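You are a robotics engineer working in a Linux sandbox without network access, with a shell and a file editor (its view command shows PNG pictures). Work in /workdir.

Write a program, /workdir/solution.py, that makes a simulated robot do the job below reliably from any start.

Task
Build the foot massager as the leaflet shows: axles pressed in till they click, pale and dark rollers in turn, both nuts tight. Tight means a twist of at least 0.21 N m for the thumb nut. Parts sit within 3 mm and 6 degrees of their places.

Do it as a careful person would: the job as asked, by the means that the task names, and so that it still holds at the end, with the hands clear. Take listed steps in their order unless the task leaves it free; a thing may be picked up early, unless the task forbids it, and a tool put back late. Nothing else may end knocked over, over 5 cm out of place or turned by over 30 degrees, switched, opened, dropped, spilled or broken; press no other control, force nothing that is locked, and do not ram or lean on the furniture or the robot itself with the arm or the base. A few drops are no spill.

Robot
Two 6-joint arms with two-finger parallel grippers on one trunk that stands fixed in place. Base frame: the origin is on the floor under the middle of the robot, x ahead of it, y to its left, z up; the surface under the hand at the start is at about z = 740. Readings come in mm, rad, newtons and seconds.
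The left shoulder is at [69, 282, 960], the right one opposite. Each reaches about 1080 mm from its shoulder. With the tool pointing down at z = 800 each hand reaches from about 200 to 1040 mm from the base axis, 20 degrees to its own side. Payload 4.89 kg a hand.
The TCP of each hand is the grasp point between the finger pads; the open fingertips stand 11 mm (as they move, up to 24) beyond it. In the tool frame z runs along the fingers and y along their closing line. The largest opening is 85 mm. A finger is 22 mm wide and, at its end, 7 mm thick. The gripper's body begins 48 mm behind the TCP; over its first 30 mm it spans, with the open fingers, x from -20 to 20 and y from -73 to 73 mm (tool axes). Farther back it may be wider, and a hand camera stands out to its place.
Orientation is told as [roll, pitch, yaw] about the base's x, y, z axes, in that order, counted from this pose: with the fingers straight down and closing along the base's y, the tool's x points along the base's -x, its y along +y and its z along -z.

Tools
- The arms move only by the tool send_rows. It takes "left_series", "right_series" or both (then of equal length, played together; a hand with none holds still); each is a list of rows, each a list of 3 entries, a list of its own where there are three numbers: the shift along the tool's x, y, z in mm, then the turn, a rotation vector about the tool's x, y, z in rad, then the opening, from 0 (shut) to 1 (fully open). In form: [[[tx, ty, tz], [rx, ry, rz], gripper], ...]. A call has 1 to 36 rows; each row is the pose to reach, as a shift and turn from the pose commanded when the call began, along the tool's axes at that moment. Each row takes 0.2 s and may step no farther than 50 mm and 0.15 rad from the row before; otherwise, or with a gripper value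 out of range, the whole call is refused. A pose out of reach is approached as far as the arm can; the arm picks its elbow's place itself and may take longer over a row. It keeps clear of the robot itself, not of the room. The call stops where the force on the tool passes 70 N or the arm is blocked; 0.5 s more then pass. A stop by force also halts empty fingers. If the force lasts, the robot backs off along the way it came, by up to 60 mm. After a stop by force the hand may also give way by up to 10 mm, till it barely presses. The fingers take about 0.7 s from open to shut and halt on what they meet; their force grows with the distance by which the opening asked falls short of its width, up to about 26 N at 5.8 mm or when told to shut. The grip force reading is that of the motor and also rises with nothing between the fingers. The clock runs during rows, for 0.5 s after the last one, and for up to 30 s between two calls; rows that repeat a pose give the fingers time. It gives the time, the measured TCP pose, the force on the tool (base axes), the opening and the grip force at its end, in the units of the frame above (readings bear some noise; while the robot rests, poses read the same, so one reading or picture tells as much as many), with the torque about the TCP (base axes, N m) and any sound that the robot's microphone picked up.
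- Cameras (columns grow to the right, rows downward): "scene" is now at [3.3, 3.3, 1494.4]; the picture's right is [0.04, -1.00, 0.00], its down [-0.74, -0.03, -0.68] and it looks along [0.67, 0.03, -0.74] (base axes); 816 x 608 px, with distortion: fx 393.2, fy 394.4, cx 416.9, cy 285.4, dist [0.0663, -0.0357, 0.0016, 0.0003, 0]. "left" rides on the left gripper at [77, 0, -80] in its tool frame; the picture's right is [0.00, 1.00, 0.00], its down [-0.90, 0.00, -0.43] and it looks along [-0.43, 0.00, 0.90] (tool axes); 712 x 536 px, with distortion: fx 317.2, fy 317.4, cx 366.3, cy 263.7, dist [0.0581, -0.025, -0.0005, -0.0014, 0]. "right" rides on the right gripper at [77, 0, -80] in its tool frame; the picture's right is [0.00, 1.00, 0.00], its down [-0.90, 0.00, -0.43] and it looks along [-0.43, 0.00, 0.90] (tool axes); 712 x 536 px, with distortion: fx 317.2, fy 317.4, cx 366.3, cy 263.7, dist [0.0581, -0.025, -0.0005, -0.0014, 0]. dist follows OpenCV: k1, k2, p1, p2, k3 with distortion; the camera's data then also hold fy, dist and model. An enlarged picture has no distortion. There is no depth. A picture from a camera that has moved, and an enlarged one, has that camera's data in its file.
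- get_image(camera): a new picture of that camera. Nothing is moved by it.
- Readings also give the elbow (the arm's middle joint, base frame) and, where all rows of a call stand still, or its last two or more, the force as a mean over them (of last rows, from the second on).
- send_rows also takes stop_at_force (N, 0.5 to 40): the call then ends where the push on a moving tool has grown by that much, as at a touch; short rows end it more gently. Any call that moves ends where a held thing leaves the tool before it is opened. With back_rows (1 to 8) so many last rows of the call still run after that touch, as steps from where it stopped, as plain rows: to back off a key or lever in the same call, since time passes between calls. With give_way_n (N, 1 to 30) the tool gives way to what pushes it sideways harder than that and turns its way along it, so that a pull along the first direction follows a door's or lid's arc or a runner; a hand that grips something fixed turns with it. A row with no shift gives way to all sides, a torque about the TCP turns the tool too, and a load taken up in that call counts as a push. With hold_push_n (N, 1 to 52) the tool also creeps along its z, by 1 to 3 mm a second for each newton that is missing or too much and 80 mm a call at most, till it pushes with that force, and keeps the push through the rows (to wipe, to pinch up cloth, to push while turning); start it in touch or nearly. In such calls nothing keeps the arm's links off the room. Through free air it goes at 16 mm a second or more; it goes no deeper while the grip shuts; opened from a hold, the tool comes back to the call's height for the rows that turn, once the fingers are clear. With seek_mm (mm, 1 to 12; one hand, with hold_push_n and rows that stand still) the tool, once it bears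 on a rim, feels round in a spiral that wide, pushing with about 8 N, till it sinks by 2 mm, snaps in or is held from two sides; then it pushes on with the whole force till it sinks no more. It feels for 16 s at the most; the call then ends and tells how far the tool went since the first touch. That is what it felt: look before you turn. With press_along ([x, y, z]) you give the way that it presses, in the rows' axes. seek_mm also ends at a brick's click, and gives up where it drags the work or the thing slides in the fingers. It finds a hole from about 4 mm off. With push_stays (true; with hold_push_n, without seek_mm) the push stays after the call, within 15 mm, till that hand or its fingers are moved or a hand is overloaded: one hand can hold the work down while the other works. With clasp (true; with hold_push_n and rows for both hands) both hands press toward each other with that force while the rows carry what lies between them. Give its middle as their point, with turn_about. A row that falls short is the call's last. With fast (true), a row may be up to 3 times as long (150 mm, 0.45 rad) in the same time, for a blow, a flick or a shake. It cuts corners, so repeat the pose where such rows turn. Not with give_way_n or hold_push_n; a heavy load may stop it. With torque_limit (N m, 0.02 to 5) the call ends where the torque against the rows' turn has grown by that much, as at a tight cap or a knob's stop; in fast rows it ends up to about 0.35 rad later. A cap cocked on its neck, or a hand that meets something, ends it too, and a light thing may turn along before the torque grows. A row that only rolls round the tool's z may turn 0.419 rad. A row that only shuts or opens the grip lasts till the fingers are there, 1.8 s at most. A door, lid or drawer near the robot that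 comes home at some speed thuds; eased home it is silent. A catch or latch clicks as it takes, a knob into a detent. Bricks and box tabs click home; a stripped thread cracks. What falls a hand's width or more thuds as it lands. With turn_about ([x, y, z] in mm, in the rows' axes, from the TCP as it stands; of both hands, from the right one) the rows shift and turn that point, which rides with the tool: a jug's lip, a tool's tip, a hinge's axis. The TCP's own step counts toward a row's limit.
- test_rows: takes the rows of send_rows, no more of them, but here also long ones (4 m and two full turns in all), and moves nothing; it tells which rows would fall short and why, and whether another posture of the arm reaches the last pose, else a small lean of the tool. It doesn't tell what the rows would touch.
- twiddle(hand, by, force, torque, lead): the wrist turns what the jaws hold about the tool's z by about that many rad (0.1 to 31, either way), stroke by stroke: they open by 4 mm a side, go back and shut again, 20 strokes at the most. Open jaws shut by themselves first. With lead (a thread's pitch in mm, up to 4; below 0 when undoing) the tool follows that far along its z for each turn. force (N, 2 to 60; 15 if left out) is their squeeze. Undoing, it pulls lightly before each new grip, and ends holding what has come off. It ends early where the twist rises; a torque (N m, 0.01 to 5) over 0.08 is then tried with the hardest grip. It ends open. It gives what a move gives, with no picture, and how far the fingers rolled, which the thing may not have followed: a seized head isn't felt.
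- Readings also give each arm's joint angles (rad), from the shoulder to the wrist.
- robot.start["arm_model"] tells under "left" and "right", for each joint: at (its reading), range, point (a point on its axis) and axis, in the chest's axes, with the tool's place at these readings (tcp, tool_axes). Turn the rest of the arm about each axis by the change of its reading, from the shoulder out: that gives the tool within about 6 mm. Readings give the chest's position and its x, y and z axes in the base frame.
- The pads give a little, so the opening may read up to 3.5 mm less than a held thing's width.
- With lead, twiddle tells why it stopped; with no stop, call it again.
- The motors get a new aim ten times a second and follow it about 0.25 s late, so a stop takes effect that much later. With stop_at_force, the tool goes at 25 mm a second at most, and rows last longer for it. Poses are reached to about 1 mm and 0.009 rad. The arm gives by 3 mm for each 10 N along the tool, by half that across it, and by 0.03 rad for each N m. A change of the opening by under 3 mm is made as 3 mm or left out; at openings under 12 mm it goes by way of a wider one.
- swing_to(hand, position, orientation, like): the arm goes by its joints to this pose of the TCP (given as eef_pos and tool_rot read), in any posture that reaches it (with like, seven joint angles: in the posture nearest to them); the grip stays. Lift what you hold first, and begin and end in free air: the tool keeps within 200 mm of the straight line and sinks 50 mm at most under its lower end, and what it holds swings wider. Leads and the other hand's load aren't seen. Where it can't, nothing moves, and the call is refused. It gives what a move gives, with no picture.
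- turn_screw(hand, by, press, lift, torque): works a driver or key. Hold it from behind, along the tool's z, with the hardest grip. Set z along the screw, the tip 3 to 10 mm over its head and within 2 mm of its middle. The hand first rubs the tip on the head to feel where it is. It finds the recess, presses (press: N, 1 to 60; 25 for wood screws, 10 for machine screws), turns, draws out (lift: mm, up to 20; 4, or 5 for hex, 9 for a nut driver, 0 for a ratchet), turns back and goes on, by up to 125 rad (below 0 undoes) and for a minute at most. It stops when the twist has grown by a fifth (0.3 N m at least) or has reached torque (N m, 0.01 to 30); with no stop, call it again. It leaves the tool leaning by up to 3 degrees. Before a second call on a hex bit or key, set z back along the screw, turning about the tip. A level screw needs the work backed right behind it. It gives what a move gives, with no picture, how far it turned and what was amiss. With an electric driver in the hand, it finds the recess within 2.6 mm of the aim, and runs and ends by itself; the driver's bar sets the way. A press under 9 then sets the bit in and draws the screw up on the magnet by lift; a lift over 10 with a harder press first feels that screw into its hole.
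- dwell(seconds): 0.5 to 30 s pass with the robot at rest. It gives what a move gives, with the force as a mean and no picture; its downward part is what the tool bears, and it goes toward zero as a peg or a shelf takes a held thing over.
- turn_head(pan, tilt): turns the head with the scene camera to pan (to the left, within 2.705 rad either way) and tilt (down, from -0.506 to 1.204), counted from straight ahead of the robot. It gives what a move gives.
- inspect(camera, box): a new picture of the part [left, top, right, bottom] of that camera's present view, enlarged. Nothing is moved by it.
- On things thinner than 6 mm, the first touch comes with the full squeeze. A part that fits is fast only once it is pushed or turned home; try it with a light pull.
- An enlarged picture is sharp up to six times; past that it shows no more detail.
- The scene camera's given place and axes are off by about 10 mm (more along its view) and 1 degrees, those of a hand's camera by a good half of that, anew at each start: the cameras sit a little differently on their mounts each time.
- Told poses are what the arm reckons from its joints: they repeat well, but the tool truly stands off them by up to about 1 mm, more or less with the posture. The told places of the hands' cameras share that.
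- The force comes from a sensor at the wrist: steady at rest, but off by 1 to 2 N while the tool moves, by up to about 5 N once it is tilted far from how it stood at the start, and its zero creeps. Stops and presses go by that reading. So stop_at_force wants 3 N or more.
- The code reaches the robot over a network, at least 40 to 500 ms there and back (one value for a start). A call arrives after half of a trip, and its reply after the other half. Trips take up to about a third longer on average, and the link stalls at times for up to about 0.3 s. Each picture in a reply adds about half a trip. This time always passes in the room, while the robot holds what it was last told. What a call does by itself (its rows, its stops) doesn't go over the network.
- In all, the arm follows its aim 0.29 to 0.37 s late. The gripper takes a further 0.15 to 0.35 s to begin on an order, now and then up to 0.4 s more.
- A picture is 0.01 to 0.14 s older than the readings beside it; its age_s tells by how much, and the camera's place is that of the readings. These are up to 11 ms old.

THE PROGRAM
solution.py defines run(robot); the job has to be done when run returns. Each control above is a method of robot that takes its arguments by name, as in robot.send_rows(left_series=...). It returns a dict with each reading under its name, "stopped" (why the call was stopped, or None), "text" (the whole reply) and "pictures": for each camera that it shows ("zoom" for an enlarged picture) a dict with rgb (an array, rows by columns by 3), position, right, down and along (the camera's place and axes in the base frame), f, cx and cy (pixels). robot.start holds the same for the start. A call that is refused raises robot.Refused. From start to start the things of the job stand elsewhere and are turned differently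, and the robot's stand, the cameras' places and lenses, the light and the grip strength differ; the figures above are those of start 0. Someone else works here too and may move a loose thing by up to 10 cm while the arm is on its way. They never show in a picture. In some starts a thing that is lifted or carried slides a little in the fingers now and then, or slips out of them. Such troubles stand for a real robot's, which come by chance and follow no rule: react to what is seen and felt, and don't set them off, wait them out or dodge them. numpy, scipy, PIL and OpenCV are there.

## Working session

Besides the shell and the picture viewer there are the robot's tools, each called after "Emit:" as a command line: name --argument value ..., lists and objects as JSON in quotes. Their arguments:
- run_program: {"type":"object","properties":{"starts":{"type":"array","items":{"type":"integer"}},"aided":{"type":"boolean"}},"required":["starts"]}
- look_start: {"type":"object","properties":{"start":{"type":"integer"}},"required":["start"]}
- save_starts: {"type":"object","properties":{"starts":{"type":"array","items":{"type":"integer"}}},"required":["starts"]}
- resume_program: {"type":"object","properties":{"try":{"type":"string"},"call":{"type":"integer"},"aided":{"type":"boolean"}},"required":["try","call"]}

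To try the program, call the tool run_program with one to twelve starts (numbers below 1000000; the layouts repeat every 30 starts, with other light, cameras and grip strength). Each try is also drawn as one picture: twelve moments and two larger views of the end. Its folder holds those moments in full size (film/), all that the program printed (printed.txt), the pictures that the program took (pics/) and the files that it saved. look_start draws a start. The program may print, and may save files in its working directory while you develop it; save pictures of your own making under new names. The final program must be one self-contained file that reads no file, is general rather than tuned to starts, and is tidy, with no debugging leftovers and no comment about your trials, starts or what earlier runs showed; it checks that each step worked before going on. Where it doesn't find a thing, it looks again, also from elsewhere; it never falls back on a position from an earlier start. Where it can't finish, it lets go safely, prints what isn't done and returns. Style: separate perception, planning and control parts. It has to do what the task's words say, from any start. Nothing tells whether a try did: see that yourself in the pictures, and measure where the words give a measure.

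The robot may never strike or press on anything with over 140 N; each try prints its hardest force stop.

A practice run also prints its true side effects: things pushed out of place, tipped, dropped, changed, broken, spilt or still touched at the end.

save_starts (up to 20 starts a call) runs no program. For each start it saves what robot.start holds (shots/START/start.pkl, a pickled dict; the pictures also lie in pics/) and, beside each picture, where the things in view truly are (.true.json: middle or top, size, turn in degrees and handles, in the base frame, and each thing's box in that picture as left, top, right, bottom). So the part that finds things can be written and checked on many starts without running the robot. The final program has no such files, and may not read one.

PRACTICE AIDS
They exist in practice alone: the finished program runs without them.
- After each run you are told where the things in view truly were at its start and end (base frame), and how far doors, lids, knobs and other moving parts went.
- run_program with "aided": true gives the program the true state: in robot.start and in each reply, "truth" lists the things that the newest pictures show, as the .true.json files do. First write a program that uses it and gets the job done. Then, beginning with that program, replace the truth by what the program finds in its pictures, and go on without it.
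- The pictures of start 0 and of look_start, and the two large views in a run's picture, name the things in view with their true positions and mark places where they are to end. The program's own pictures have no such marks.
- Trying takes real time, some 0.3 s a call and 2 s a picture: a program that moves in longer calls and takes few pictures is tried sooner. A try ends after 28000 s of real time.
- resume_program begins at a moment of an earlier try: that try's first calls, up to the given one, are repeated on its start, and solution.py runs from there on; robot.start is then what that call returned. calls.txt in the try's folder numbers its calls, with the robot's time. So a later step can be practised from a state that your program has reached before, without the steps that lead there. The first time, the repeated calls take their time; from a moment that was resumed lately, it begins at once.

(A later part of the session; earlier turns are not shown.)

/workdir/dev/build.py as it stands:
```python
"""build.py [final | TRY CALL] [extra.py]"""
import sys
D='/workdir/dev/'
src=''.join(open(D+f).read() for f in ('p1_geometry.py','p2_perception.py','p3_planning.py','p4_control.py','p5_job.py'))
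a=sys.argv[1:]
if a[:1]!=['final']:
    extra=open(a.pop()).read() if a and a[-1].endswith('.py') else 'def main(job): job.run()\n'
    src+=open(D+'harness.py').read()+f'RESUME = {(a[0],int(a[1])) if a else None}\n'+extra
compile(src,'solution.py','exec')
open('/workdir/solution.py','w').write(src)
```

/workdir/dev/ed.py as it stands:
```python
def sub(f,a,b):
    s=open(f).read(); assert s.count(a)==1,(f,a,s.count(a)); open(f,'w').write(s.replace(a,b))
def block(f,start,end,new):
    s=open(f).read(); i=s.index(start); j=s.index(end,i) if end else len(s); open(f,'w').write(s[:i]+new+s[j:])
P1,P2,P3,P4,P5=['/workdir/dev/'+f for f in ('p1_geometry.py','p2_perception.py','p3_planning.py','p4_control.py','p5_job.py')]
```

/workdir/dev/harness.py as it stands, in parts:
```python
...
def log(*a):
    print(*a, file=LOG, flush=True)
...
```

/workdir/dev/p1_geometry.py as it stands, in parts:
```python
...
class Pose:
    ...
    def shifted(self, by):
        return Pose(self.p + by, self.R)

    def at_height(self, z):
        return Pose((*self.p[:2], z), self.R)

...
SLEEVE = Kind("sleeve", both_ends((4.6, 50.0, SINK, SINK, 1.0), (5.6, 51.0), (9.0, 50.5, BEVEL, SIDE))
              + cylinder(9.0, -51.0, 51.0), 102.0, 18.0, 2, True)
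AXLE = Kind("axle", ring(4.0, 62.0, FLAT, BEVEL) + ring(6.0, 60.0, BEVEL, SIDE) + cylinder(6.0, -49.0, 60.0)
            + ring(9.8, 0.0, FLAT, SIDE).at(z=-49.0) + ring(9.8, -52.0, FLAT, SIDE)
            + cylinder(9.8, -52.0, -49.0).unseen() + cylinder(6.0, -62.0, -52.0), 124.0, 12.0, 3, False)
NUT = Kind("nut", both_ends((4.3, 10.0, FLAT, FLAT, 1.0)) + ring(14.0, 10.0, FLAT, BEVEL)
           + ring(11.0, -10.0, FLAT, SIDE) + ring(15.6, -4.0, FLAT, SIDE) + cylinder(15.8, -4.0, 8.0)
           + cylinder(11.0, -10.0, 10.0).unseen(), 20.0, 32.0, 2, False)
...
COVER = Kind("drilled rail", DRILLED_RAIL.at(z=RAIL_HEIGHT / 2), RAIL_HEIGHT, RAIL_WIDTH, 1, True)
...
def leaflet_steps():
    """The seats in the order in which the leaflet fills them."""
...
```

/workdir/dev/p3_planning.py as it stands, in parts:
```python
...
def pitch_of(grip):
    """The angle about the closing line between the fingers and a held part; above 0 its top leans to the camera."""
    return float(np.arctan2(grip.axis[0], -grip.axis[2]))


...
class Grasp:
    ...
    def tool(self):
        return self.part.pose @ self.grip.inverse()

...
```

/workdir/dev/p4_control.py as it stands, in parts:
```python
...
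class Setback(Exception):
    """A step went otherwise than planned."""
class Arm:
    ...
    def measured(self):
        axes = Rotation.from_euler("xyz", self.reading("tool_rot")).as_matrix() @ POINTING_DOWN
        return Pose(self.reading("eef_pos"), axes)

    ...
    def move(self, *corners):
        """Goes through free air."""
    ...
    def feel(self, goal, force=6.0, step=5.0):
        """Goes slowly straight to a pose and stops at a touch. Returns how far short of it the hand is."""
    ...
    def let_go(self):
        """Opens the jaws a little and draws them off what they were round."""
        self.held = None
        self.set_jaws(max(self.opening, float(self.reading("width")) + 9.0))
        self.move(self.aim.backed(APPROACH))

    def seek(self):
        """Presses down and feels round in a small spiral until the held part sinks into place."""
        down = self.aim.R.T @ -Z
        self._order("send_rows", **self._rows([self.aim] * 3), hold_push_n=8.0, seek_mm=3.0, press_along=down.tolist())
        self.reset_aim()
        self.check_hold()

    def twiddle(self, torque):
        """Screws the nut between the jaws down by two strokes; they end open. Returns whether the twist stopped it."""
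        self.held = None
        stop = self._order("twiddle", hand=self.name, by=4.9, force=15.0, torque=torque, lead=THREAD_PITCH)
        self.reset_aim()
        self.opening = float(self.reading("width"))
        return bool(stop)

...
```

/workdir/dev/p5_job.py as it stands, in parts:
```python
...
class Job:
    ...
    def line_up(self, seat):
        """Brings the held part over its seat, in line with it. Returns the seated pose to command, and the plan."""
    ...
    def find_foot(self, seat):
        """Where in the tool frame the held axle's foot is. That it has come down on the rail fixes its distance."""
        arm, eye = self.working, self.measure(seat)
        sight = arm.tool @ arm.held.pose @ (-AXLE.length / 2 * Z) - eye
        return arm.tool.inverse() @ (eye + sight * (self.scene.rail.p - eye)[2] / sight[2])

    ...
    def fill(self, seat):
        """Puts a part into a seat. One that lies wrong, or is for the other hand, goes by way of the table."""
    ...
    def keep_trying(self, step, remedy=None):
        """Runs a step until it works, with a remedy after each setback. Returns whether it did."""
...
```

View /workdir/dev/s27c.png

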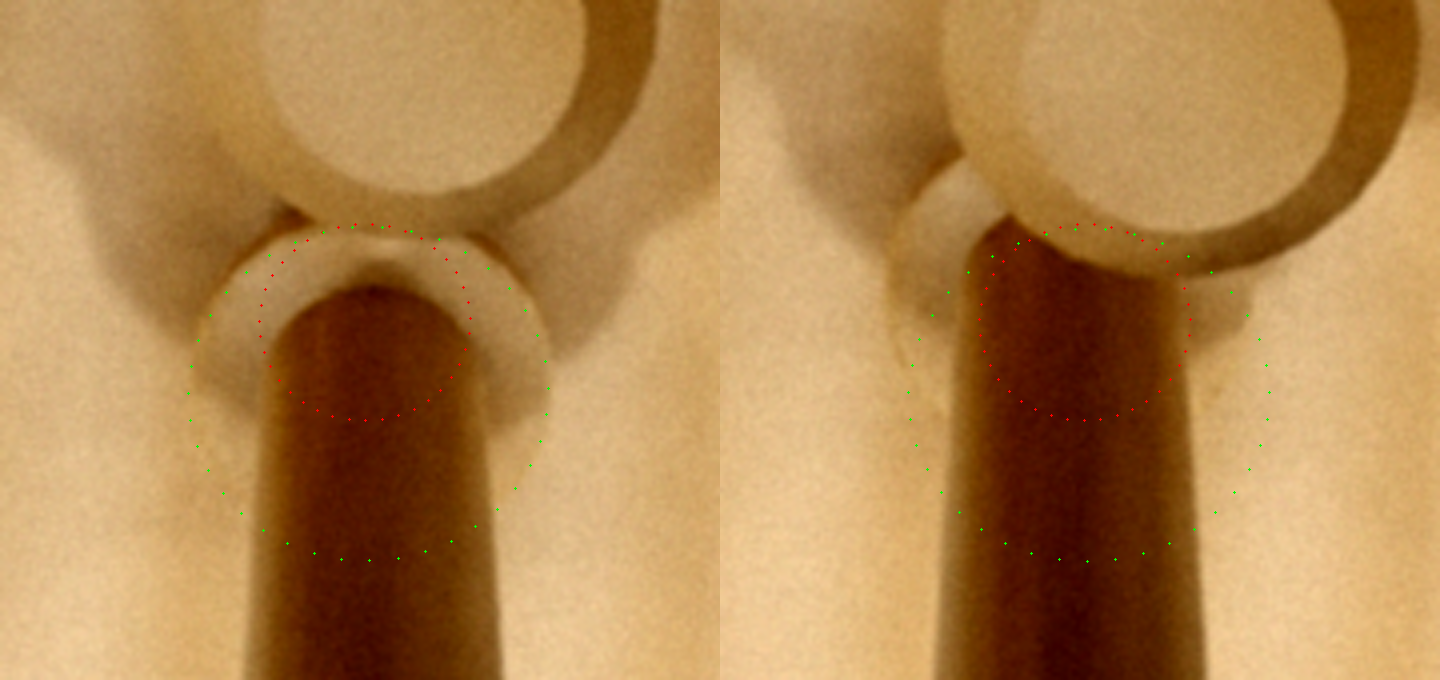

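```bash
cd /workdir/runs/029_start27/pics; python3 - <<'E'
import cv2,numpy as np
def sheet(names,out,w=480,cols=4):
    ims=[]
    for n in names:
        im=cv2.imread(n+'.png'); im=cv2.resize(im,(w,int(w*536/712)),interpolation=cv2.INTER_AREA); cv2.putText(im,n,(5,20),0,.6,(0,255,255),2); ims.append(im)
    while len(ims)%cols: ims.append(ims[0]*0)
    cv2.imwrite(out,np.vstack([np.hstack(ims[i:i+cols]) for i in range(0,len(ims),cols)]))
sheet('172_left 198_left 207_left 217_left 228_left 249_left 268_left 281_left'.split(),'/workdir/dev/s27a.png')
E
sed -n '/^def plan_nudges/,/^def /p' /workdir/dev/p3_planning.py; sed -n '/^def plan_grasps/,/^def /p;/^def holds/,/^def /p' /workdir/dev/p3_planning.py
```

```text
def plan_nudges(scene, part, side):
    """Strokes of the shut fingertips that push a part, which can't be grasped where it is, toward more room."""
    checker, surface, middle = Checker(scene, side, without=part), part.surface(), part.pose.p
    nudges = []
    for yaw in part.pose.heading + np.arange(8) * np.pi / 4:
        across, ahead = turn(Z * yaw)[:, :2].T
        shifts = np.outer((15.0, 30.0, 45.0), ahead)
        squeezed = checker.tree.query(surface + shifts[:, None])[0].min() < 1.5
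        if squeezed or not scene.ground.contains(middle + 2.5 * shifts).all():
            continue
        behind = middle + (((surface - middle) @ ahead).min() - 18.0) * ahead - 4.0 * Z
        for sense, lean, aside in lattice((0.0, np.pi), span(0.7, 0.35), span(7.0, 7.0)):
            axes = turn(Z * (yaw + sense)) @ POINTING_DOWN @ turn(Y * lean)
            start = checker.off_the_floor(Pose(behind + aside * across, axes).backed(fingertip(0.0)), 0.0)
            stroke = [start.shifted(shift) for shift in 1.25 * shifts]
            if checker.gap(way_out(start) + stroke + way_out(stroke[-1]), 0.0) >= TIGHT:
                cost = strain(side, start) + 0.2 * abs(aside) + 3.0 * (1 - abs(ahead @ part.pose.axis))
                cost -= checker.tree.query(middle + 2.0 * shifts[-1] + 60.0 * Z)[0] / 5     # room for the hand
                nudges.append(Nudge(part, side, start, stroke[-1], cost))
    return [nudge for nudge in nudges if nudge.cost < np.inf]


def too_close(scene, cover, side):
def holds(kind, straight):
    """Poses of the tool in a part's frame with the fingertips 6 mm past a point of it: straight on, or all others."""
    if kind is COVER:
        points, rolls = [(x, 0.0, 1.0) for x in (0, 15, -15, 60, -60, 90, -90, 118, -118)], (0.0, np.pi)
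    else:
        heights = (kind.length / 2 - 20.0, 20.0, 0.0, -30.0) if kind.slender else (0.5, kind.length / 2 - 4.0)
        points, rolls = [(0.0, 0.0, z) for z in heights], np.arange(24) * np.pi / 12
    pitches = np.radians([0] + [sign * angle for angle in (20, 35, 45, 55, 70, 90, 125, 145, 179) for sign in (1, -1)])
    for point in points:
        for roll in rolls:
            for pitch in pitches:
                if straight == (pitch == 0 and point in points[:3 if kind is COVER else 1]):
                    axes = turn(Z * roll) @ POINTING_DOWN @ turn(Y * pitch)
                    yield Pose(point, axes).backed(fingertip(kind.width) - 6.0)


def bite(kind, grip):
def plan_grasps(scene, part, side, straight, leads_to_seat):
    """The grasps of a loose part that touch nothing else and lead on to its seat or to a better way of lying."""
    kind, checker = part.kind, Checker(scene, side, without=part)
    opening, lying = kind.width + JAW_MARGIN, part.pose.tilt > 1.2
    ends = (np.eye(3), turn(Y * np.pi))[:2 if kind.reversible and lying else 1]
    grasps = []
    for tool in (part.pose @ Pose(R=end) @ hold for hold in holds(kind, straight) for end in ends):
        if np.pi - tool.tilt > STEEPEST or abs(tool.R[2, 1]) > (0.1 if lying else 0.8) or strain(side, tool) == np.inf:
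            continue
        height, tool = tool.p[2], checker.off_the_floor(tool, kind.width)
        grip = upright_grip(kind, tool.inverse() @ part.pose)
        depth = 14 if kind is COVER else min(14, bite(kind, grip))
        if depth < 8:
            continue
        gap = checker.gap(way_out(tool) + [tool.shifted(up * Z) for up in (25, 60)], opening)
        if gap < TIGHT:
            continue
        cost = strain(side, tool) + 0.3 * (tool.p[2] - height) + np.linalg.norm(tool.p - scene.rail.p) / 200
        cost += 14 - depth
        direct = leads_to_seat(side, grip)
        if not direct:
            cost += 15.0 + 10.0 * tipping(kind, grip)[1] + 0.03 * abs(grip.p[0])
        elif kind is COVER:
            cost += 0.3 * abs(grip.p[0])
        grasps.append(Grasp(part, side, tool.inverse() @ part.pose, direct, cost + ROOMY - gap))
    return [grasp for grasp in grasps if grasp.cost < np.inf]


def in_the_way(scene, grasp):
```

View /workdir/dev/s27a.png

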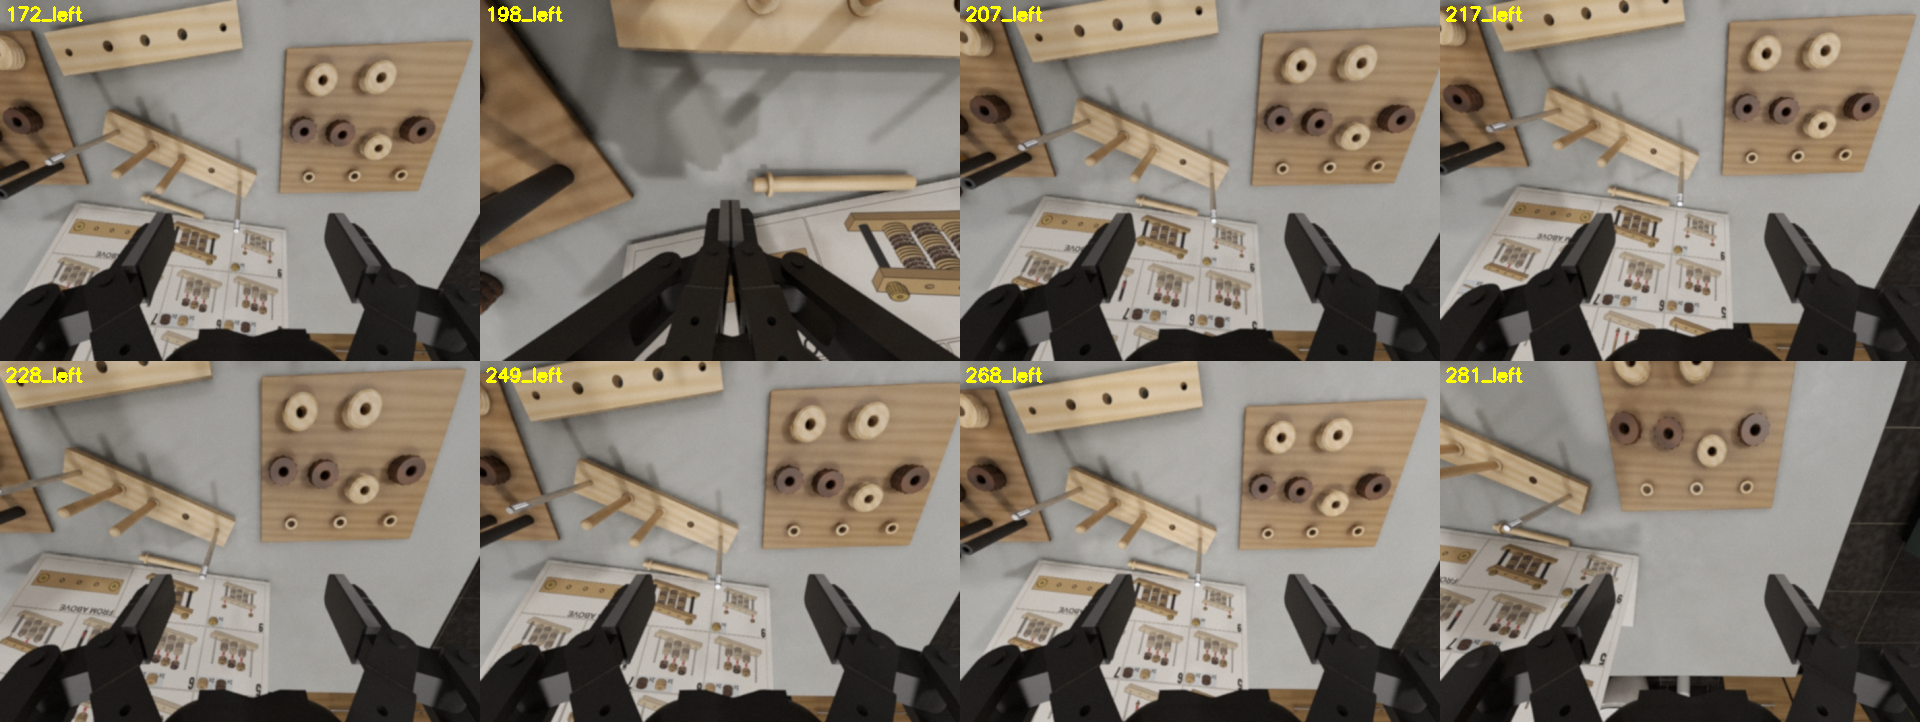

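```bash
cd /workdir; grep -n "seek" -B6 -A6 dev/bak4/p5_job.py | sed -n 1,30p; python3 - <<'E'
exec(open('/workdir/dev/ed.py').read())
block(P5,"    def lower(self, seat, seated, short):","    def fill(self, seat):",'''    def probe(self, seat, seated, short, force):
        """Brings the held part down from just over its seat until it is in or meets something."""
        arm, start = self.working, seated.shifted((seat.stroke + 8.0) * Z)
        arm.move(*([start.at_height(arm.aim.p[2])] if seat.kind is COVER else []), start)
        arm.sounds = ""
        arm.feel(seated.shifted((short or -3.0) * Z), force, step=2.5 if seat.stroke < 35.0 else 5.0)

    def lower(self, seat, seated, short):
        """Lowers the held part into its seat, and feels for the opening if it meets a rim. Returns whether it is in."""
        arm, kind = self.working, seat.kind
        deep_enough = seated.p[2] + short + {NUT: 10.5, AXLE: 2.5}.get(kind, 4.0)
        self.probe(seat, seated, short, 12.0 if kind is AXLE else 7.0)
        if arm.aim.p[2] > deep_enough and kind in (AXLE, SLEEVE, COVER):
            arm.seek()
        if arm.aim.p[2] > deep_enough and kind is AXLE:     # its foot may be wedged askew in the mouth of the hole
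            arm.move(seated.at_height(arm.aim.p[2]))
            arm.feel(seated.shifted(-3.0 * Z), force=7.0, step=2.5)
            return arm.measured().p[2] <= deep_enough
        return arm.aim.p[2] <= deep_enough

    def lower_aslant(self, seat, seated):
        """Lowers an axle that is held aslant. It pivots in the fingers at a touch, so its foot is guided by sight."""
        arm, deep_enough = self.working, seated.p[2] + 4.0
        unbent = arm.tool.R                     # the wrist gives a little under a push
        lead = 1.5 * unbent[:, 2] * (1, 1, 0)   # and the foot shies back
        for _ in range(5):
            self.probe(seat, seated.shifted(lead), 0.0, 7.0)
            if arm.aim.p[2] <= deep_enough:
                return True
            deep_enough = min(deep_enough, arm.aim.p[2] - 4.0)
            foot = seated.p + unbent @ self.find_foot(seat)
            miss = (self.scene.rail @ (seat.x * X) - foot) * (1, 1, 0)
            if np.linalg.norm(miss) > 6.0:
                break
            seated = seated.shifted(miss)
        return False

    def insert(self, seat):
        """Puts the held part into its seat and lets it go. An axle is pressed in, a nut started on its thread."""
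        arm, kind = self.working, seat.kind
        for _ in range(3):
            seated, plan = self.line_up(seat)
            aslant = kind is AXLE and pitch_of(arm.held.pose) < -0.4
            if self.lower_aslant(seat, seated) if aslant else self.lower(seat, seated, plan.short):
                break
            arm.move(arm.aim.at_height(seated.p[2] + seat.stroke + 8.0))
        else:
            raise Setback(f"the {seat} won't go in")
        if kind is AXLE:
            arm.feel(arm.aim.at_height(seated.p[2] - 16.0), force=30.0, step=2.0)
            if "snap" in arm.sounds:
                self.secured.add(seat)
        elif kind is NUT:
            arm.twiddle(torque=0.06)
        arm.let_go()

''')
E
awk 'length>120' dev/p[1-5]*.py; sed -n '/^def pitch_of/,/^def /p' dev/p3_planning.py
cat > dev/tmp.py <<'E'
ATTEMPTS = 1
def main(job):
    S = leaflet_steps()
    _lu = Job.line_up; done = set(); rng = np.random.default_rng(int(abs(job.robot.start['left_eef_pos'][0]) * 10))
    def lu(s, seat):
        seated, plan = _lu(s, seat)
        if seat in done: return seated, plan
        a = rng.uniform(0, 6.28); d = (1.5, 2.2, 3.0)[len(done)] * np.array([np.cos(a), np.sin(a), 0]); done.add(seat)
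        log('   OFFSET', d, 'seated z', seated.p[2])
        return seated.shifted(d), plan
    Job.line_up = lu
    job.keep_trying(job.get_bearings)
    for seat in S[:3]:
        if not job.keep_trying(partial(job.complete, seat)): break
    print('secured', len(job.secured))
E
python3 dev/build.py dev/tmp.py
```

```text
304-            start = seated.shifted((seat.stroke + 8.0) * Z)
305-            arm.move(*([start.at_height(arm.aim.p[2])] if kind is COVER else []), start)
306-            arm.sounds = ""
307-            arm.feel(seated.shifted((plan.short or -3.0) * Z), force=7.0, step=2.5 if seat.stroke < 35.0 else 5.0)
308-            deep_enough = seated.p[2] + plan.short + (10.5 if kind is NUT else 4.0)
309-            if arm.aim.p[2] > deep_enough and kind in (AXLE, SLEEVE, COVER):
310:                arm.seek()
311-            if arm.aim.p[2] <= deep_enough:
312-                break
313-            arm.move(arm.aim.at_height(start.p[2]))
314-        else:
315-            raise Setback(f"the {seat} won't go in")
316-        if kind is AXLE:
def pitch_of(grip):
    """The angle about the closing line between the fingers and a held part; above 0 its top leans to the camera."""
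    return float(np.arctan2(grip.axis[0], -grip.axis[2]))


def fits_seat(kind, grip):
```

Emit:
run_program --starts '[27,20,16,23]' --aided true

```text
start 27: the program ran to its end; ended at 132 s after 49 calls; force stops 0; side effects: none; picture: runs/030_start27/film.png
truly, at the start (base frame, mm): rod rail middle [741.0, 153.0, 816.0], turned -115.0 degrees; pale roller middle [718.0, 473.0, 760.0], turned 84.0 degrees; dark roller middle [680.0, -85.0, 760.0], turned -90.0 degrees; pale roller middle [588.0, -74.0, 760.0], turned -163.0 degrees; dark roller middle [691.0, 531.0, 760.0], turned -88.0 degrees; pale roller middle [616.0, 448.0, 760.0], turned -88.0 degrees; dark roller middle [827.0, -238.0, 752.0], turned 76.0 degrees; pale roller middle [587.0, -178.0, 760.0], turned -108.0 degrees; dark roller middle [696.0, 412.0, 760.0], turned 86.0 degrees; pale roller middle [618.0, 368.0, 760.0], turned -88.0 degrees; dark roller middle [702.0, -161.0, 760.0], turned 3.0 degrees; pale roller middle [621.0, -263.0, 760.0], turned 112.0 degrees; dark roller middle [691.0, 352.0, 760.0], turned 12.0 degrees; spacer sleeve middle [760.0, -70.0, 799.0], turned -90.0 degrees; spacer sleeve middle [760.0, -130.0, 799.0], turned -90.0 degrees; drilled rail middle [572.0, 123.0, 749.0], turned -82.0 degrees
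truly, at the end (base frame, mm): rod rail middle [741.0, 153.0, 816.0], turned -115.0 degrees; pale roller middle [718.0, 473.0, 760.0], turned 84.0 degrees; dark roller middle [680.0, -85.0, 760.0], turned -90.0 degrees; pale roller middle [588.0, -74.0, 760.0], turned -163.0 degrees; dark roller middle [691.0, 531.0, 760.0], turned -88.0 degrees; pale roller middle [616.0, 448.0, 760.0], turned -88.0 degrees; dark roller middle [827.0, -238.0, 752.0], turned 76.0 degrees; pale roller middle [587.0, -178.0, 760.0], turned -108.0 degrees; dark roller middle [696.0, 412.0, 760.0], turned 86.0 degrees; pale roller middle [618.0, 368.0, 760.0], turned -88.0 degrees; dark roller middle [702.0, -161.0, 760.0], turned 3.0 degrees; pale roller middle [621.0, -263.0, 760.0], turned 112.0 degrees; dark roller middle [691.0, 352.0, 760.0], turned 12.0 degrees; spacer sleeve middle [760.0, -70.0, 799.0], turned -90.0 degrees; spacer sleeve middle [760.0, -130.0, 799.0], turned -90.0 degrees; drilled rail middle [572.0, 123.0, 749.0], turned -82.0 degrees
Setback: the axle is not in the hand.
secured 0

start 20: the program ran to its end; ended at 254 s after 107 calls; force stops 0; side effects: none; picture: runs/030_start20/film.png
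truly, at the start (base frame, mm): rod rail middle [710.0, -85.0, 816.0], turned -118.0 degrees; pale roller middle [561.0, 279.0, 760.0], turned 160.0 degrees; dark roller middle [630.0, -285.0, 760.0], turned -90.0 degrees; pale roller middle [570.0, -267.0, 760.0], turned 104.0 degrees; dark roller middle [669.0, 281.0, 760.0], turned 90.0 degrees; pale roller middle [565.0, 209.0, 760.0], turned -90.0 degrees; dark roller middle [600.0, -351.0, 760.0], turned 95.0 degrees; pale roller middle [529.0, -367.0, 760.0], turned -1.0 degrees; dark roller middle [643.0, 209.0, 760.0], turned -90.0 degrees; pale roller middle [538.0, 147.0, 760.0], turned 39.0 degrees; dark roller middle [650.0, -416.0, 760.0], turned 7.0 degrees; pale roller middle [522.0, -442.0, 760.0], turned 129.0 degrees; dark roller middle [643.0, 129.0, 760.0], turned -90.0 degrees; spacer sleeve middle [710.0, -270.0, 799.0], turned -90.0 degrees; spacer sleeve middle [710.0, -330.0, 799.0], turned -90.0 degrees; drilled rail middle [549.0, -70.0, 749.0], turned -85.0 degrees
truly, at the end (base frame, mm): rod rail middle [712.0, -87.0, 816.0], turned -118.0 degrees; pale roller middle [561.0, 279.0, 760.0], turned 160.0 degrees; dark roller middle [630.0, -285.0, 760.0], turned -90.0 degrees; pale roller middle [570.0, -267.0, 760.0], turned 104.0 degrees; dark roller middle [669.0, 281.0, 760.0], turned 90.0 degrees; pale roller middle [565.0, 209.0, 760.0], turned -90.0 degrees; dark roller middle [600.0, -351.0, 760.0], turned 95.0 degrees; pale roller middle [529.0, -367.0, 760.0], turned -1.0 degrees; dark roller middle [643.0, 209.0, 760.0], turned -90.0 degrees; pale roller middle [538.0, 147.0, 760.0], turned 39.0 degrees; dark roller middle [650.0, -416.0, 760.0], turned 7.0 degrees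; pale roller middle [522.0, -442.0, 760.0], turned 129.0 degrees; dark roller middle [643.0, 129.0, 760.0], turned -90.0 degrees; spacer sleeve middle [710.0, -270.0, 799.0], turned -90.0 degrees; spacer sleeve middle [710.0, -330.0, 799.0], turned -90.0 degrees; drilled rail middle [549.0, -70.0, 749.0], turned -85.0 degrees
secured 3

start 16: the program ran to its end; ended at 284 s after 123 calls; force stops 0; side effects: none; picture: runs/030_start16/film.png
truly, at the start (base frame, mm): rod rail middle [717.0, 22.0, 816.0], turned -104.0 degrees; pale roller middle [574.0, 398.0, 760.0], turned -124.0 degrees; dark roller middle [680.0, -185.0, 760.0], turned -90.0 degrees; pale roller middle [601.0, -157.0, 760.0], turned 93.0 degrees; dark roller middle [657.0, 415.0, 760.0], turned -89.0 degrees; pale roller middle [591.0, 306.0, 760.0], turned -89.0 degrees; dark roller middle [680.0, -265.0, 760.0], turned -90.0 degrees; pale roller middle [602.0, -265.0, 760.0], turned -90.0 degrees; dark roller middle [669.0, 307.0, 760.0], turned -89.0 degrees; pale roller middle [611.0, 245.0, 760.0], turned 107.0 degrees; dark roller middle [680.0, -345.0, 760.0], turned -90.0 degrees; pale roller middle [602.0, -345.0, 760.0], turned -90.0 degrees; dark roller middle [670.0, 227.0, 760.0], turned -89.0 degrees; spacer sleeve middle [760.0, -170.0, 799.0], turned -90.0 degrees; spacer sleeve middle [760.0, -230.0, 799.0], turned -90.0 degrees; drilled rail middle [599.0, 28.0, 749.0], turned -86.0 degrees
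truly, at the end (base frame, mm): rod rail middle [718.0, 23.0, 816.0], turned -104.0 degrees; pale roller middle [574.0, 398.0, 760.0], turned -124.0 degrees; dark roller middle [680.0, -185.0, 760.0], turned -90.0 degrees; pale roller middle [601.0, -157.0, 760.0], turned 93.0 degrees; dark roller middle [657.0, 415.0, 760.0], turned -89.0 degrees; pale roller middle [591.0, 306.0, 760.0], turned -89.0 degrees; dark roller middle [680.0, -265.0, 760.0], turned -90.0 degrees; pale roller middle [602.0, -265.0, 760.0], turned -90.0 degrees; dark roller middle [669.0, 307.0, 760.0], turned -89.0 degrees; pale roller middle [611.0, 245.0, 760.0], turned 107.0 degrees; dark roller middle [680.0, -345.0, 760.0], turned -90.0 degrees; pale roller middle [602.0, -345.0, 760.0], turned -90.0 degrees; dark roller middle [670.0, 227.0, 760.0], turned -89.0 degrees; spacer sleeve middle [760.0, -170.0, 799.0], turned -90.0 degrees; spacer sleeve middle [760.0, -230.0, 799.0], turned -90.0 degrees; drilled rail middle [599.0, 28.0, 749.0], turned -86.0 degrees
secured 3

start 23: the program ran to its end; ended at 293 s after 124 calls; force stops 0; side effects: none; picture: runs/030_start23/film.png
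truly, at the start (base frame, mm): rod rail middle [723.0, -19.0, 816.0], turned -94.0 degrees; pale roller middle [575.0, 345.0, 760.0], turned -80.0 degrees; dark roller middle [680.0, -235.0, 760.0], turned -90.0 degrees; pale roller middle [581.0, -214.0, 760.0], turned -170.0 degrees; dark roller middle [682.0, 341.0, 760.0], turned 102.0 degrees; pale roller middle [617.0, 267.0, 760.0], turned -78.0 degrees; dark roller middle [703.0, -309.0, 760.0], turned 104.0 degrees; pale roller middle [579.0, -317.0, 760.0], turned -98.0 degrees; dark roller middle [693.0, 283.0, 760.0], turned -78.0 degrees; pale roller middle [649.0, 205.0, 760.0], turned 167.0 degrees; dark roller middle [680.0, -395.0, 760.0], turned -90.0 degrees; pale roller middle [573.0, -400.0, 760.0], turned 96.0 degrees; dark roller middle [710.0, 205.0, 760.0], turned -78.0 degrees; spacer sleeve middle [760.0, -220.0, 799.0], turned -90.0 degrees; spacer sleeve middle [760.0, -280.0, 799.0], turned -90.0 degrees; drilled rail middle [576.0, -20.0, 749.0], turned -80.0 degrees
truly, at the end (base frame, mm): rod rail middle [726.0, -19.0, 816.0], turned -93.0 degrees; pale roller middle [575.0, 345.0, 760.0], turned -80.0 degrees; dark roller middle [680.0, -235.0, 760.0], turned -90.0 degrees; pale roller middle [581.0, -214.0, 760.0], turned -170.0 degrees; dark roller middle [682.0, 341.0, 760.0], turned 102.0 degrees; pale roller middle [617.0, 267.0, 760.0], turned -78.0 degrees; dark roller middle [703.0, -309.0, 760.0], turned 104.0 degrees; pale roller middle [579.0, -317.0, 760.0], turned -98.0 degrees; dark roller middle [693.0, 283.0, 760.0], turned -78.0 degrees; pale roller middle [649.0, 205.0, 760.0], turned 167.0 degrees; dark roller middle [680.0, -395.0, 760.0], turned -90.0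 degrees; pale roller middle [573.0, -400.0, 760.0], turned 96.0 degrees; dark roller middle [710.0, 205.0, 760.0], turned -78.0 degrees; spacer sleeve middle [760.0, -220.0, 799.0], turned -90.0 degrees; spacer sleeve middle [760.0, -280.0, 799.0], turned -90.0 degrees; drilled rail middle [576.0, -20.0, 749.0], turned -80.0 degrees
secured 3
```

```bash
cd /workdir; for s in 20 16 23; do echo "--- $s"; awk '/OFFSET/{p=1} p{print} /snap/{p=0}' runs/030_start$s/log.txt | grep -v "track_level\|plan_pl" | sed -E "s/, 'seek_mm.*\]\}/ SEEK/; s/stopped in row/row/; s/ M -?[0-9.]+ w/ w/" | cut -c1-165; done; tail -5 runs/030_start27/log.txt | cut -c1-250
```

```text
--- 20
   OFFSET [-1.49  0.18  0.  ] seated z 869.8863168808506
  #53 141.1 send l n2  [685.8, -129.1, 888.1] [0.0, -0.005, -2.053] F [0.6, 0.2, 0.7] w 12.0 40.2  {'truth': [{'name': 'rod rail', 'centre': [710.0, -85.0, 816.0], '
  #54 143.8 send l n10 {'stop_at_force': 12.0} [686.2, -129.6, 869.4] [0.002, -0.004, -2.053] F [0.0, 0.3, 4.9] w 12.0 39.8  {'truth': [{'name': 'rod rail', 'centre'
  #55 146.1 send l n8 {'stop_at_force': 30.0} [686.4, -130.0, 865.3] [0.007, -0.005, -2.063] F [-0.7, 0.9, 20.6] w 12.0 39.5  {'heard': 'snap', 'truth': [{'name': 'r
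   OFFSET [ 0.99 -1.97  0.  ] seated z 869.7641371961171
  #72 173.2 send l n2  [712.5, -85.6, 887.7] [0.0, -0.004, -2.056] F [0.6, 0.6, 0.5] w 12.0 39.7  {'truth': [{'name': 'rod rail', 'centre': [710.0, -85.0, 816.0], 's
  #73 175.4 send l n10 {'stop_at_force': 12.0} [712.6, -85.9, 878.8] [0.0, -0.003, -2.058] F [0.8, 0.8, 1.7] w 12.0 39.5 row 8 (left hand): TOUCH {'truth': [{'name':
  #74 180.9 send l n3 {'hold_push_n': 8.0 SEEK
  #75 183.4 send l n9 {'stop_at_force': 30.0} [710.7, -86.6, 866.4] [0.0, 0.0, -2.058] F [-3.1, 3.0, 24.6] w 11.7 39.8  {'heard': 'snap', 'truth': [{'name': 'rod rai
   OFFSET [-1.15 -2.77  0.  ] seated z 870.3627692971276
  #92 218.0 send l n2  [734.9, -42.6, 888.3] [0.002, 0.004, 1.082] F [0.9, 1.3, -0.2] w 12.0 39.8  {'truth': [{'name': 'rod rail', 'centre': [711.0, -86.0, 816.0], '
  #93 220.4 send l n10 {'stop_at_force': 12.0} [735.5, -42.9, 879.5] [0.002, 0.004, 1.082] F [0.4, 1.0, 1.2] w 12.0 40.0 row 9 (left hand): TOUCH {'truth': [{'name':
  #94 237.7 send l n3 {'hold_push_n': 8.0 SEEK
  #95 238.8 send l n2  [734.2, -43.3, 878.0] [-0.005, 0.0, 1.098] F [1.3, 2.0, 8.2] w 11.7 39.6  {'truth': [{'name': 'rod rail', 'centre': [711.0, -86.0, 816.0], 'si
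  #96 240.1 send l n6 {'stop_at_force': 7.0} [734.2, -42.9, 878.0] [-0.004, 0.005, 1.098] F [0.3, 1.1, 1.5] w 11.7 40.2 row 4 (left hand): TOUCH {'truth': [{'name': 
  #97 241.2 send l n2  [734.3, -42.9, 888.1] [-0.002, 0.005, 1.098] F [0.9, 0.7, -0.1] w 11.7 39.7  {'truth': [{'name': 'rod rail', 'centre': [711.0, -86.0, 816.0], 
  #99 243.5 send l n6  [741.5, -27.1, 908.4] [-0.002, 0.005, 1.098] F [0.0, 0.4, -0.2] w 11.7 39.8  {'truth': [{'name': 'rod rail', 'centre': [711.0, -86.0, 816.0], 
  #100 look d[-0.7  -0.48  0.2 ] r[-3.32 -1.08 16.14]
    locate_held 0.5s s0.85 v0.78 d[-0.16  0.12 -1.1 ] r[-1.56  5.33 -0.01] grip [-1.44  0.22 60.12]
    track_assembly 0.3s d[ 0.47 -0.75 -0.08] r[-0.26  0.05 -1.88] at [711.61 -85.08 757.04]
  #102 245.7 send l n2  [735.8, -40.3, 887.0] [-0.002, 0.005, 1.098] F [1.4, 0.8, 0.9] w 11.7 40.2  {'truth': [{'name': 'rod rail', 'centre': [711.0, -86.0, 816.0], 
  #103 248.4 send l n10 {'stop_at_force': 12.0} [736.3, -40.3, 868.1] [-0.002, 0.005, 1.098] F [-0.1, 0.9, 5.0] w 11.7 39.7  {'truth': [{'name': 'rod rail', 'centre'
  #104 250.7 send l n8 {'stop_at_force': 30.0} [736.8, -40.2, 866.0] [-0.004, 0.003, 1.098] F [-4.3, 3.4, 24.1] w 11.7 39.9  {'heard': 'snap', 'truth': [{'name': 'ro
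--- 16
   OFFSET [ 1.05 -1.07  0.  ] seated z 869.2067705382393
  #54 142.6 send l n2  [705.4, -27.5, 887.5] [0.0, 0.002, -1.812] F [-0.2, 0.2, 0.2] w 11.9 26.5  {'truth': [{'name': 'rod rail', 'centre': [717.0, 22.0, 816.0], 'si
  #55 145.3 send l n10 {'stop_at_force': 12.0} [705.6, -27.5, 868.7] [-0.002, 0.002, -1.812] F [-0.8, 0.5, 6.8] w 11.9 27.1  {'truth': [{'name': 'rod rail', 'centre'
  #56 147.6 send l n8 {'stop_at_force': 30.0} [705.2, -27.8, 861.6] [0.0, 0.0, -1.813] F [-2.9, 0.3, 17.1] w 11.5 27.0  {'heard': 'snap', 'truth': [{'name': 'rod rai
   OFFSET [2.07 0.74 0.  ] seated z 870.7688306098956
  #73 180.3 send l n2  [719.3, 24.0, 888.9] [0.0, -0.004, -1.81] F [-0.3, -0.1, 0.3] w 11.9 26.6  {'truth': [{'name': 'rod rail', 'centre': [717.0, 22.0, 816.0], 'si
  #74 182.5 send l n10 {'stop_at_force': 12.0} [719.5, 23.9, 880.0] [-0.001, -0.004, -1.81] F [0.2, 0.7, 0.7] w 11.9 27.0 row 8 (left hand): TOUCH {'truth': [{'name'
  #75 200.0 send l n3 {'hold_push_n': 8.0 SEEK
  #76 201.1 send l n2  [719.5, 23.8, 877.9] [0.007, 0.0, -1.799] F [-0.9, 1.4, 7.8] w 11.5 27.0  {'truth': [{'name': 'rod rail', 'centre': [718.0, 22.0, 816.0], 'siz
  #77 202.3 send l n6 {'stop_at_force': 7.0} [719.4, 23.3, 877.4] [0.005, -0.004, -1.8] F [-0.2, 0.5, 0.5] w 11.5 27.0 row 3 (left hand): TOUCH {'truth': [{'name': '
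  #78 203.4 send l n2  [718.0, 23.0, 888.9] [0.005, -0.004, -1.8] F [0.2, 0.3, -0.2] w 11.5 26.8  {'truth': [{'name': 'rod rail', 'centre': [718.0, 22.0, 816.0], 'si
  #80 205.8 send l n6  [712.9, 7.6, 908.6] [0.005, -0.002, -1.8] F [0.3, 1.0, 0.2] w 11.5 27.0  {'truth': [{'name': 'rod rail', 'centre': [718.0, 22.0, 816.0], 'size
  #81 look d[-0.62 -0.66 -0.02] r[-2.17 -2.82 11.04]
    locate_held 0.4s s0.70 v0.80 d[ 0.46 -0.27 -1.3 ] r[ -0.56 -14.28   0.  ] grip [ 0.45 -0.19 60.09]
    track_assembly 0.2s d[ 0.17 -0.01  0.25] r[ 0.07  0.51 -0.45] at [716.8   22.38 757.63]
  #83 207.8 send l n2  [713.0, 6.6, 907.5] [0.002, 0.005, -1.799] F [-0.1, 0.8, 0.5] w 11.5 26.8  {'truth': [{'name': 'rod rail', 'centre': [718.0, 22.0, 816.0], 'si
  #84 look d[-0.44 -0.22 -0.12] r[-8.48 -1.72  5.59]
    locate_held 0.4s s0.70 v0.79 d[ 0.09 -0.08 -0.17] r[ 1.23 -2.09  0.02] grip [ 0.54 -0.27 59.92]
    track_assembly 0.2s d[ 0.2  -0.04 -0.28] r[-0.04 -0.38 -0.33] at [717.    22.33 757.35]
  #86 209.7 send l n2  [717.4, 22.8, 887.1] [0.002, 0.005, -1.799] F [0.1, 0.6, 0.4] w 11.5 26.9  {'truth': [{'name': 'rod rail', 'centre': [718.0, 22.0, 816.0], 'si
  #87 212.4 send l n10 {'stop_at_force': 12.0} [717.6, 22.2, 867.3] [0.002, 0.005, -1.799] F [-0.1, 0.3, 3.2] w 11.5 27.2  {'truth': [{'name': 'rod rail', 'centre': 
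  #88 214.7 send l n8 {'stop_at_force': 30.0} [717.5, 22.1, 860.3] [0.004, 0.005, -1.799] F [-1.9, 0.1, 14.5] w 11.5 27.4  {'heard': 'snap', 'truth': [{'name': 'rod 
   OFFSET [ 3.   -0.08  0.  ] seated z 869.0480148383722
  #108 248.6 send l n2  [733.2, 74.2, 887.5] [-0.003, -0.009, -1.807] F [-0.3, 0.0, 0.4] w 11.9 27.4  {'truth': [{'name': 'rod rail', 'centre': [718.0, 22.0, 816.0],
  #109 250.9 send l n10 {'stop_at_force': 12.0} [734.2, 73.9, 878.9] [-0.003, -0.009, -1.807] F [0.3, 0.5, 0.3] w 11.9 27.3 row 8 (left hand): TOUCH {'truth': [{'nam
  #110 268.1 send l n3 {'hold_push_n': 8.0 SEEK
  #111 269.2 send l n2  [733.5, 74.2, 875.8] [-0.001, 0.0, -1.805] F [0.9, 0.8, 9.8] w 11.5 27.4  {'truth': [{'name': 'rod rail', 'centre': [718.0, 22.0, 816.0], 'si
  #112 270.6 send l n5 {'stop_at_force': 7.0} [733.3, 74.0, 875.2] [-0.007, -0.005, -1.805] F [-0.1, 0.2, -0.1] w 11.5 26.8 row 4 (left hand): TOUCH {'truth': [{'nam
  #113 271.6 send l n2  [732.1, 73.9, 886.8] [-0.007, -0.005, -1.805] F [0.1, 0.6, 0.0] w 11.5 27.0  {'truth': [{'name': 'rod rail', 'centre': [718.0, 22.0, 816.0], 
  #115 274.0 send l n6  [726.0, 59.3, 907.3] [-0.007, -0.005, -1.805] F [0.3, 0.6, 0.1] w 11.5 27.4  {'truth': [{'name': 'rod rail', 'centre': [718.0, 22.0, 816.0], 
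  #116 look d[-0.64  0.15  0.06] r[3.62 6.13 7.66]
    locate_held 0.4s s0.83 v0.73 d[-0.56 -0.02 -4.3 ] r[0.63 3.3  0.  ] grip [-1.03 -0.13 56.11]
    track_assembly 0.2s d[-0.21 -0.23  0.16] r[ 0.09  0.02 -0.52] at [716.96  22.02 756.84]
  #118 276.0 send l n2  [730.1, 74.2, 882.8] [-0.007, -0.005, -1.805] F [-0.2, 0.5, 0.7] w 11.5 26.9  {'truth': [{'name': 'rod rail', 'centre': [718.0, 22.0, 816.0],
  #119 278.8 send l n10 {'stop_at_force': 12.0} [730.7, 73.9, 864.1] [-0.007, -0.005, -1.805] F [-0.7, 0.6, 6.0] w 11.5 26.4  {'truth': [{'name': 'rod rail', 'centre
  #120 281.0 send l n8 {'stop_at_force': 30.0} [730.7, 73.7, 854.7] [-0.005, -0.007, -1.805] F [-2.8, 0.1, 13.2] w 11.5 27.1  {'heard': 'snap', 'truth': [{'name': 'r
--- 23
   OFFSET [-0.78  1.28  0.  ] seated z 869.7899485495813
  #54 141.4 send l n2  [719.2, -70.2, 888.6] [-0.002, 0.0, -1.632] F [0.5, -0.2, 0.7] w 11.5 34.7  {'truth': [{'name': 'rod rail', 'centre': [723.0, -19.0, 816.0], '
  #55 143.7 send l n10 {'stop_at_force': 12.0} [719.4, -70.2, 878.9] [0.0, 0.0, -1.632] F [0.7, -0.2, 1.3] w 11.5 34.5 row 9 (left hand): TOUCH {'truth': [{'name': '
  #56 151.0 send l n3 {'hold_push_n': 8.0 SEEK
  #57 153.6 send l n9 {'stop_at_force': 30.0} [723.1, -71.1, 865.9] [-0.007, 0.0, -1.634] F [-3.7, 0.5, 22.2] w 11.5 35.2  {'heard': 'snap', 'truth': [{'name': 'rod 
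   OFFSET [1.2  1.84 0.  ] seated z 869.934090961947
  #74 186.3 send l n2  [726.5, -16.9, 887.7] [-0.002, -0.002, -1.618] F [0.6, -0.3, -0.3] w 12.0 34.7  {'truth': [{'name': 'rod rail', 'centre': [725.0, -19.0, 816.0
  #75 188.6 send l n10 {'stop_at_force': 12.0} [726.7, -17.5, 879.1] [0.0, -0.004, -1.618] F [0.6, -0.4, 0.6] w 12.0 34.7 row 8 (left hand): TOUCH {'truth': [{'name'
  #76 206.0 send l n3 {'hold_push_n': 8.0 SEEK
  #77 207.1 send l n2  [726.7, -15.8, 877.8] [0.002, 0.004, -1.611] F [1.9, 0.8, 6.4] w 11.5 34.4  {'truth': [{'name': 'rod rail', 'centre': [725.0, -19.0, 816.0], '
  #78 208.4 send l n6 {'stop_at_force': 7.0} [727.0, -16.1, 877.8] [0.002, 0.0, -1.611] F [0.6, -0.6, 0.3] w 11.5 35.0 row 4 (left hand): TOUCH {'truth': [{'name': '
  #79 209.6 send l n2  [726.0, -15.8, 887.4] [-0.007, 0.0, -1.611] F [0.5, 0.4, -0.6] w 11.5 35.0  {'truth': [{'name': 'rod rail', 'centre': [725.0, -19.0, 816.0], '
  #81 212.0 send l n6  [723.4, -32.6, 907.7] [-0.007, 0.0, -1.609] F [0.8, -0.1, -0.9] w 11.5 34.0  {'truth': [{'name': 'rod rail', 'centre': [725.0, -19.0, 816.0], 
  #82 look d[-0.8   2.05 -0.5 ] r[-0.22  8.3   8.36]
    locate_held 0.5s s0.78 v0.80 d[ 0.36  0.17 -2.  ] r[ -1.08 -19.38  -0.02] grip [ 0.16  0.68 58.65]
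    track_assembly 0.3s d[ 0.37  0.13 -0.16] r[ 0.04  0.32 -0.2 ] at [725.89 -18.9  757.13]
  #84 214.1 send l n2  [725.4, -36.5, 906.2] [0.002, 0.018, -1.611] F [0.6, 0.2, -0.3] w 11.5 35.0  {'truth': [{'name': 'rod rail', 'centre': [725.0, -19.0, 816.0], 
  #85 look d[ 0.69 -1.16  0.35] r[-3.24  1.2   3.81]
    locate_held 0.5s s0.79 v0.80 d[-0.13 -0.1   0.43] r[0.06 2.84 0.  ] grip [ 0.03  0.58 59.08]
    track_assembly 0.2s d[ 0.11 -0.41 -0.14] r[ 0.03 -0.16 -0.63] at [726.   -19.31 756.98]
  #87 216.1 send l n2  [725.2, -20.8, 886.6] [0.003, 0.018, -1.609] F [0.6, 0.0, -0.4] w 11.5 34.2  {'truth': [{'name': 'rod rail', 'centre': [725.0, -19.0, 816.0], 
  #88 218.9 send l n10 {'stop_at_force': 12.0} [725.1, -21.1, 867.9] [0.002, 0.018, -1.609] F [0.0, 0.3, 5.2] w 11.5 34.6  {'truth': [{'name': 'rod rail', 'centre': 
  #89 221.3 send l n8 {'stop_at_force': 30.0} [725.6, -21.5, 864.5] [0.005, 0.017, -1.609] F [-1.3, 1.6, 22.6] w 11.5 34.5  {'heard': 'snap', 'truth': [{'name': 'rod
   OFFSET [-1.82  2.38  0.  ] seated z 869.1081478696332
  #106 254.3 send l n2  [726.6, 35.1, 887.2] [-0.001, 0.002, -1.616] F [0.3, -0.2, -0.1] w 12.0 34.9  {'truth': [{'name': 'rod rail', 'centre': [725.0, -19.0, 816.0]
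  #107 256.5 send l n10 {'stop_at_force': 12.0} [726.6, 34.8, 878.7] [-0.001, 0.003, -1.616] F [0.7, -0.4, 0.5] w 12.0 34.7 row 8 (left hand): TOUCH {'truth': [{'nam
  #108 273.9 send l n3 {'hold_push_n': 8.0 SEEK
  #109 275.0 send l n2  [726.8, 36.0, 877.6] [-0.002, 0.007, -1.606] F [0.9, 0.3, 7.6] w 11.5 35.2  {'truth': [{'name': 'rod rail', 'centre': [726.0, -19.0, 816.0], 
  #110 276.4 send l n6 {'stop_at_force': 7.0} [726.8, 36.0, 877.6] [0.0, 0.007, -1.606] F [0.4, 0.0, 1.0] w 11.5 34.8 row 4 (left hand): TOUCH {'truth': [{'name': 'r
  #111 277.5 send l n2  [726.4, 36.0, 886.6] [-0.011, 0.007, -1.606] F [0.6, 0.3, -0.6] w 11.5 35.2  {'truth': [{'name': 'rod rail', 'centre': [726.0, -19.0, 816.0],
  #113 279.8 send l n6  [727.0, 18.4, 906.7] [-0.011, 0.007, -1.606] F [0.7, 0.3, -0.8] w 11.5 34.9  {'truth': [{'name': 'rod rail', 'centre': [726.0, -19.0, 816.0],
  #114 look d[ 0.26  0.54 -0.41] r[10.63 11.32 13.87]
    locate_held 0.4s s0.80 v0.80 d[-0.39  0.09 -0.88] r[ -1.24 -13.67  -0.01] grip [-0.6   0.57 59.58]
    track_assembly 0.3s d[ 0.83  0.15 -0.37] r[ 0.01  0.   -2.03] at [726.84 -19.32 756.29]
  #116 281.9 send l n2  [728.5, 17.7, 905.3] [0.005, 0.007, -1.606] F [0.3, 0.4, -0.1] w 11.5 34.9  {'truth': [{'name': 'rod rail', 'centre': [726.0, -19.0, 816.0], 
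  #117 look d[ 0.16  0.23 -0.5 ] r[0.49 0.94 6.93]
    locate_held 0.5s s0.80 v0.79 d[ 0.04 -0.05 -0.07] r[ 0.69 -0.37  0.01] grip [-0.56  0.52 59.51]
    track_assembly 0.3s d[-0.14  0.   -0.02] r[-0.58 -0.03 -0.16] at [726.69 -19.32 756.27]
  #119 284.0 send l n2  [728.0, 33.1, 885.5] [0.005, 0.005, -1.606] F [0.5, -0.6, -0.4] w 11.5 34.7  {'truth': [{'name': 'rod rail', 'centre': [726.0, -19.0, 816.0],
  #120 286.8 send l n10 {'stop_at_force': 12.0} [728.2, 33.0, 867.7] [0.005, 0.007, -1.606] F [0.1, 0.5, 6.1] w 11.5 34.9  {'truth': [{'name': 'rod rail', 'centre': 
  #121 289.1 send l n8 {'stop_at_force': 30.0} [728.7, 32.2, 862.6] [0.007, 0.003, -1.606] F [-0.6, -0.8, 20.2] w 11.5 34.7  {'heard': 'snap', 'truth': [{'name': 'ro
    plan_placements 0.2s (1.13 0 0.6) (0.87 0 0.7) (-2.01 0 0.9)
    plan_placements 0.2s (1.13 0 0.6) (0.87 0 0.7) (-2.01 0 0.9)
  #49 131.6 send l n17  [768.5, 338.8, 910.1] [0.0, 0.004, 0.201] F [0.3, 0.1, 0.0] M 0.0 w 0.0 21.0 stopped in row 6 (left hand): the held thing left the tool; the commanded pose is now the measured one {'truth': [{'name': 'rod rail', 'centre': [741
!! SETBACK the axle is not in the hand
== END rss 367 cpu 44.648706146
```

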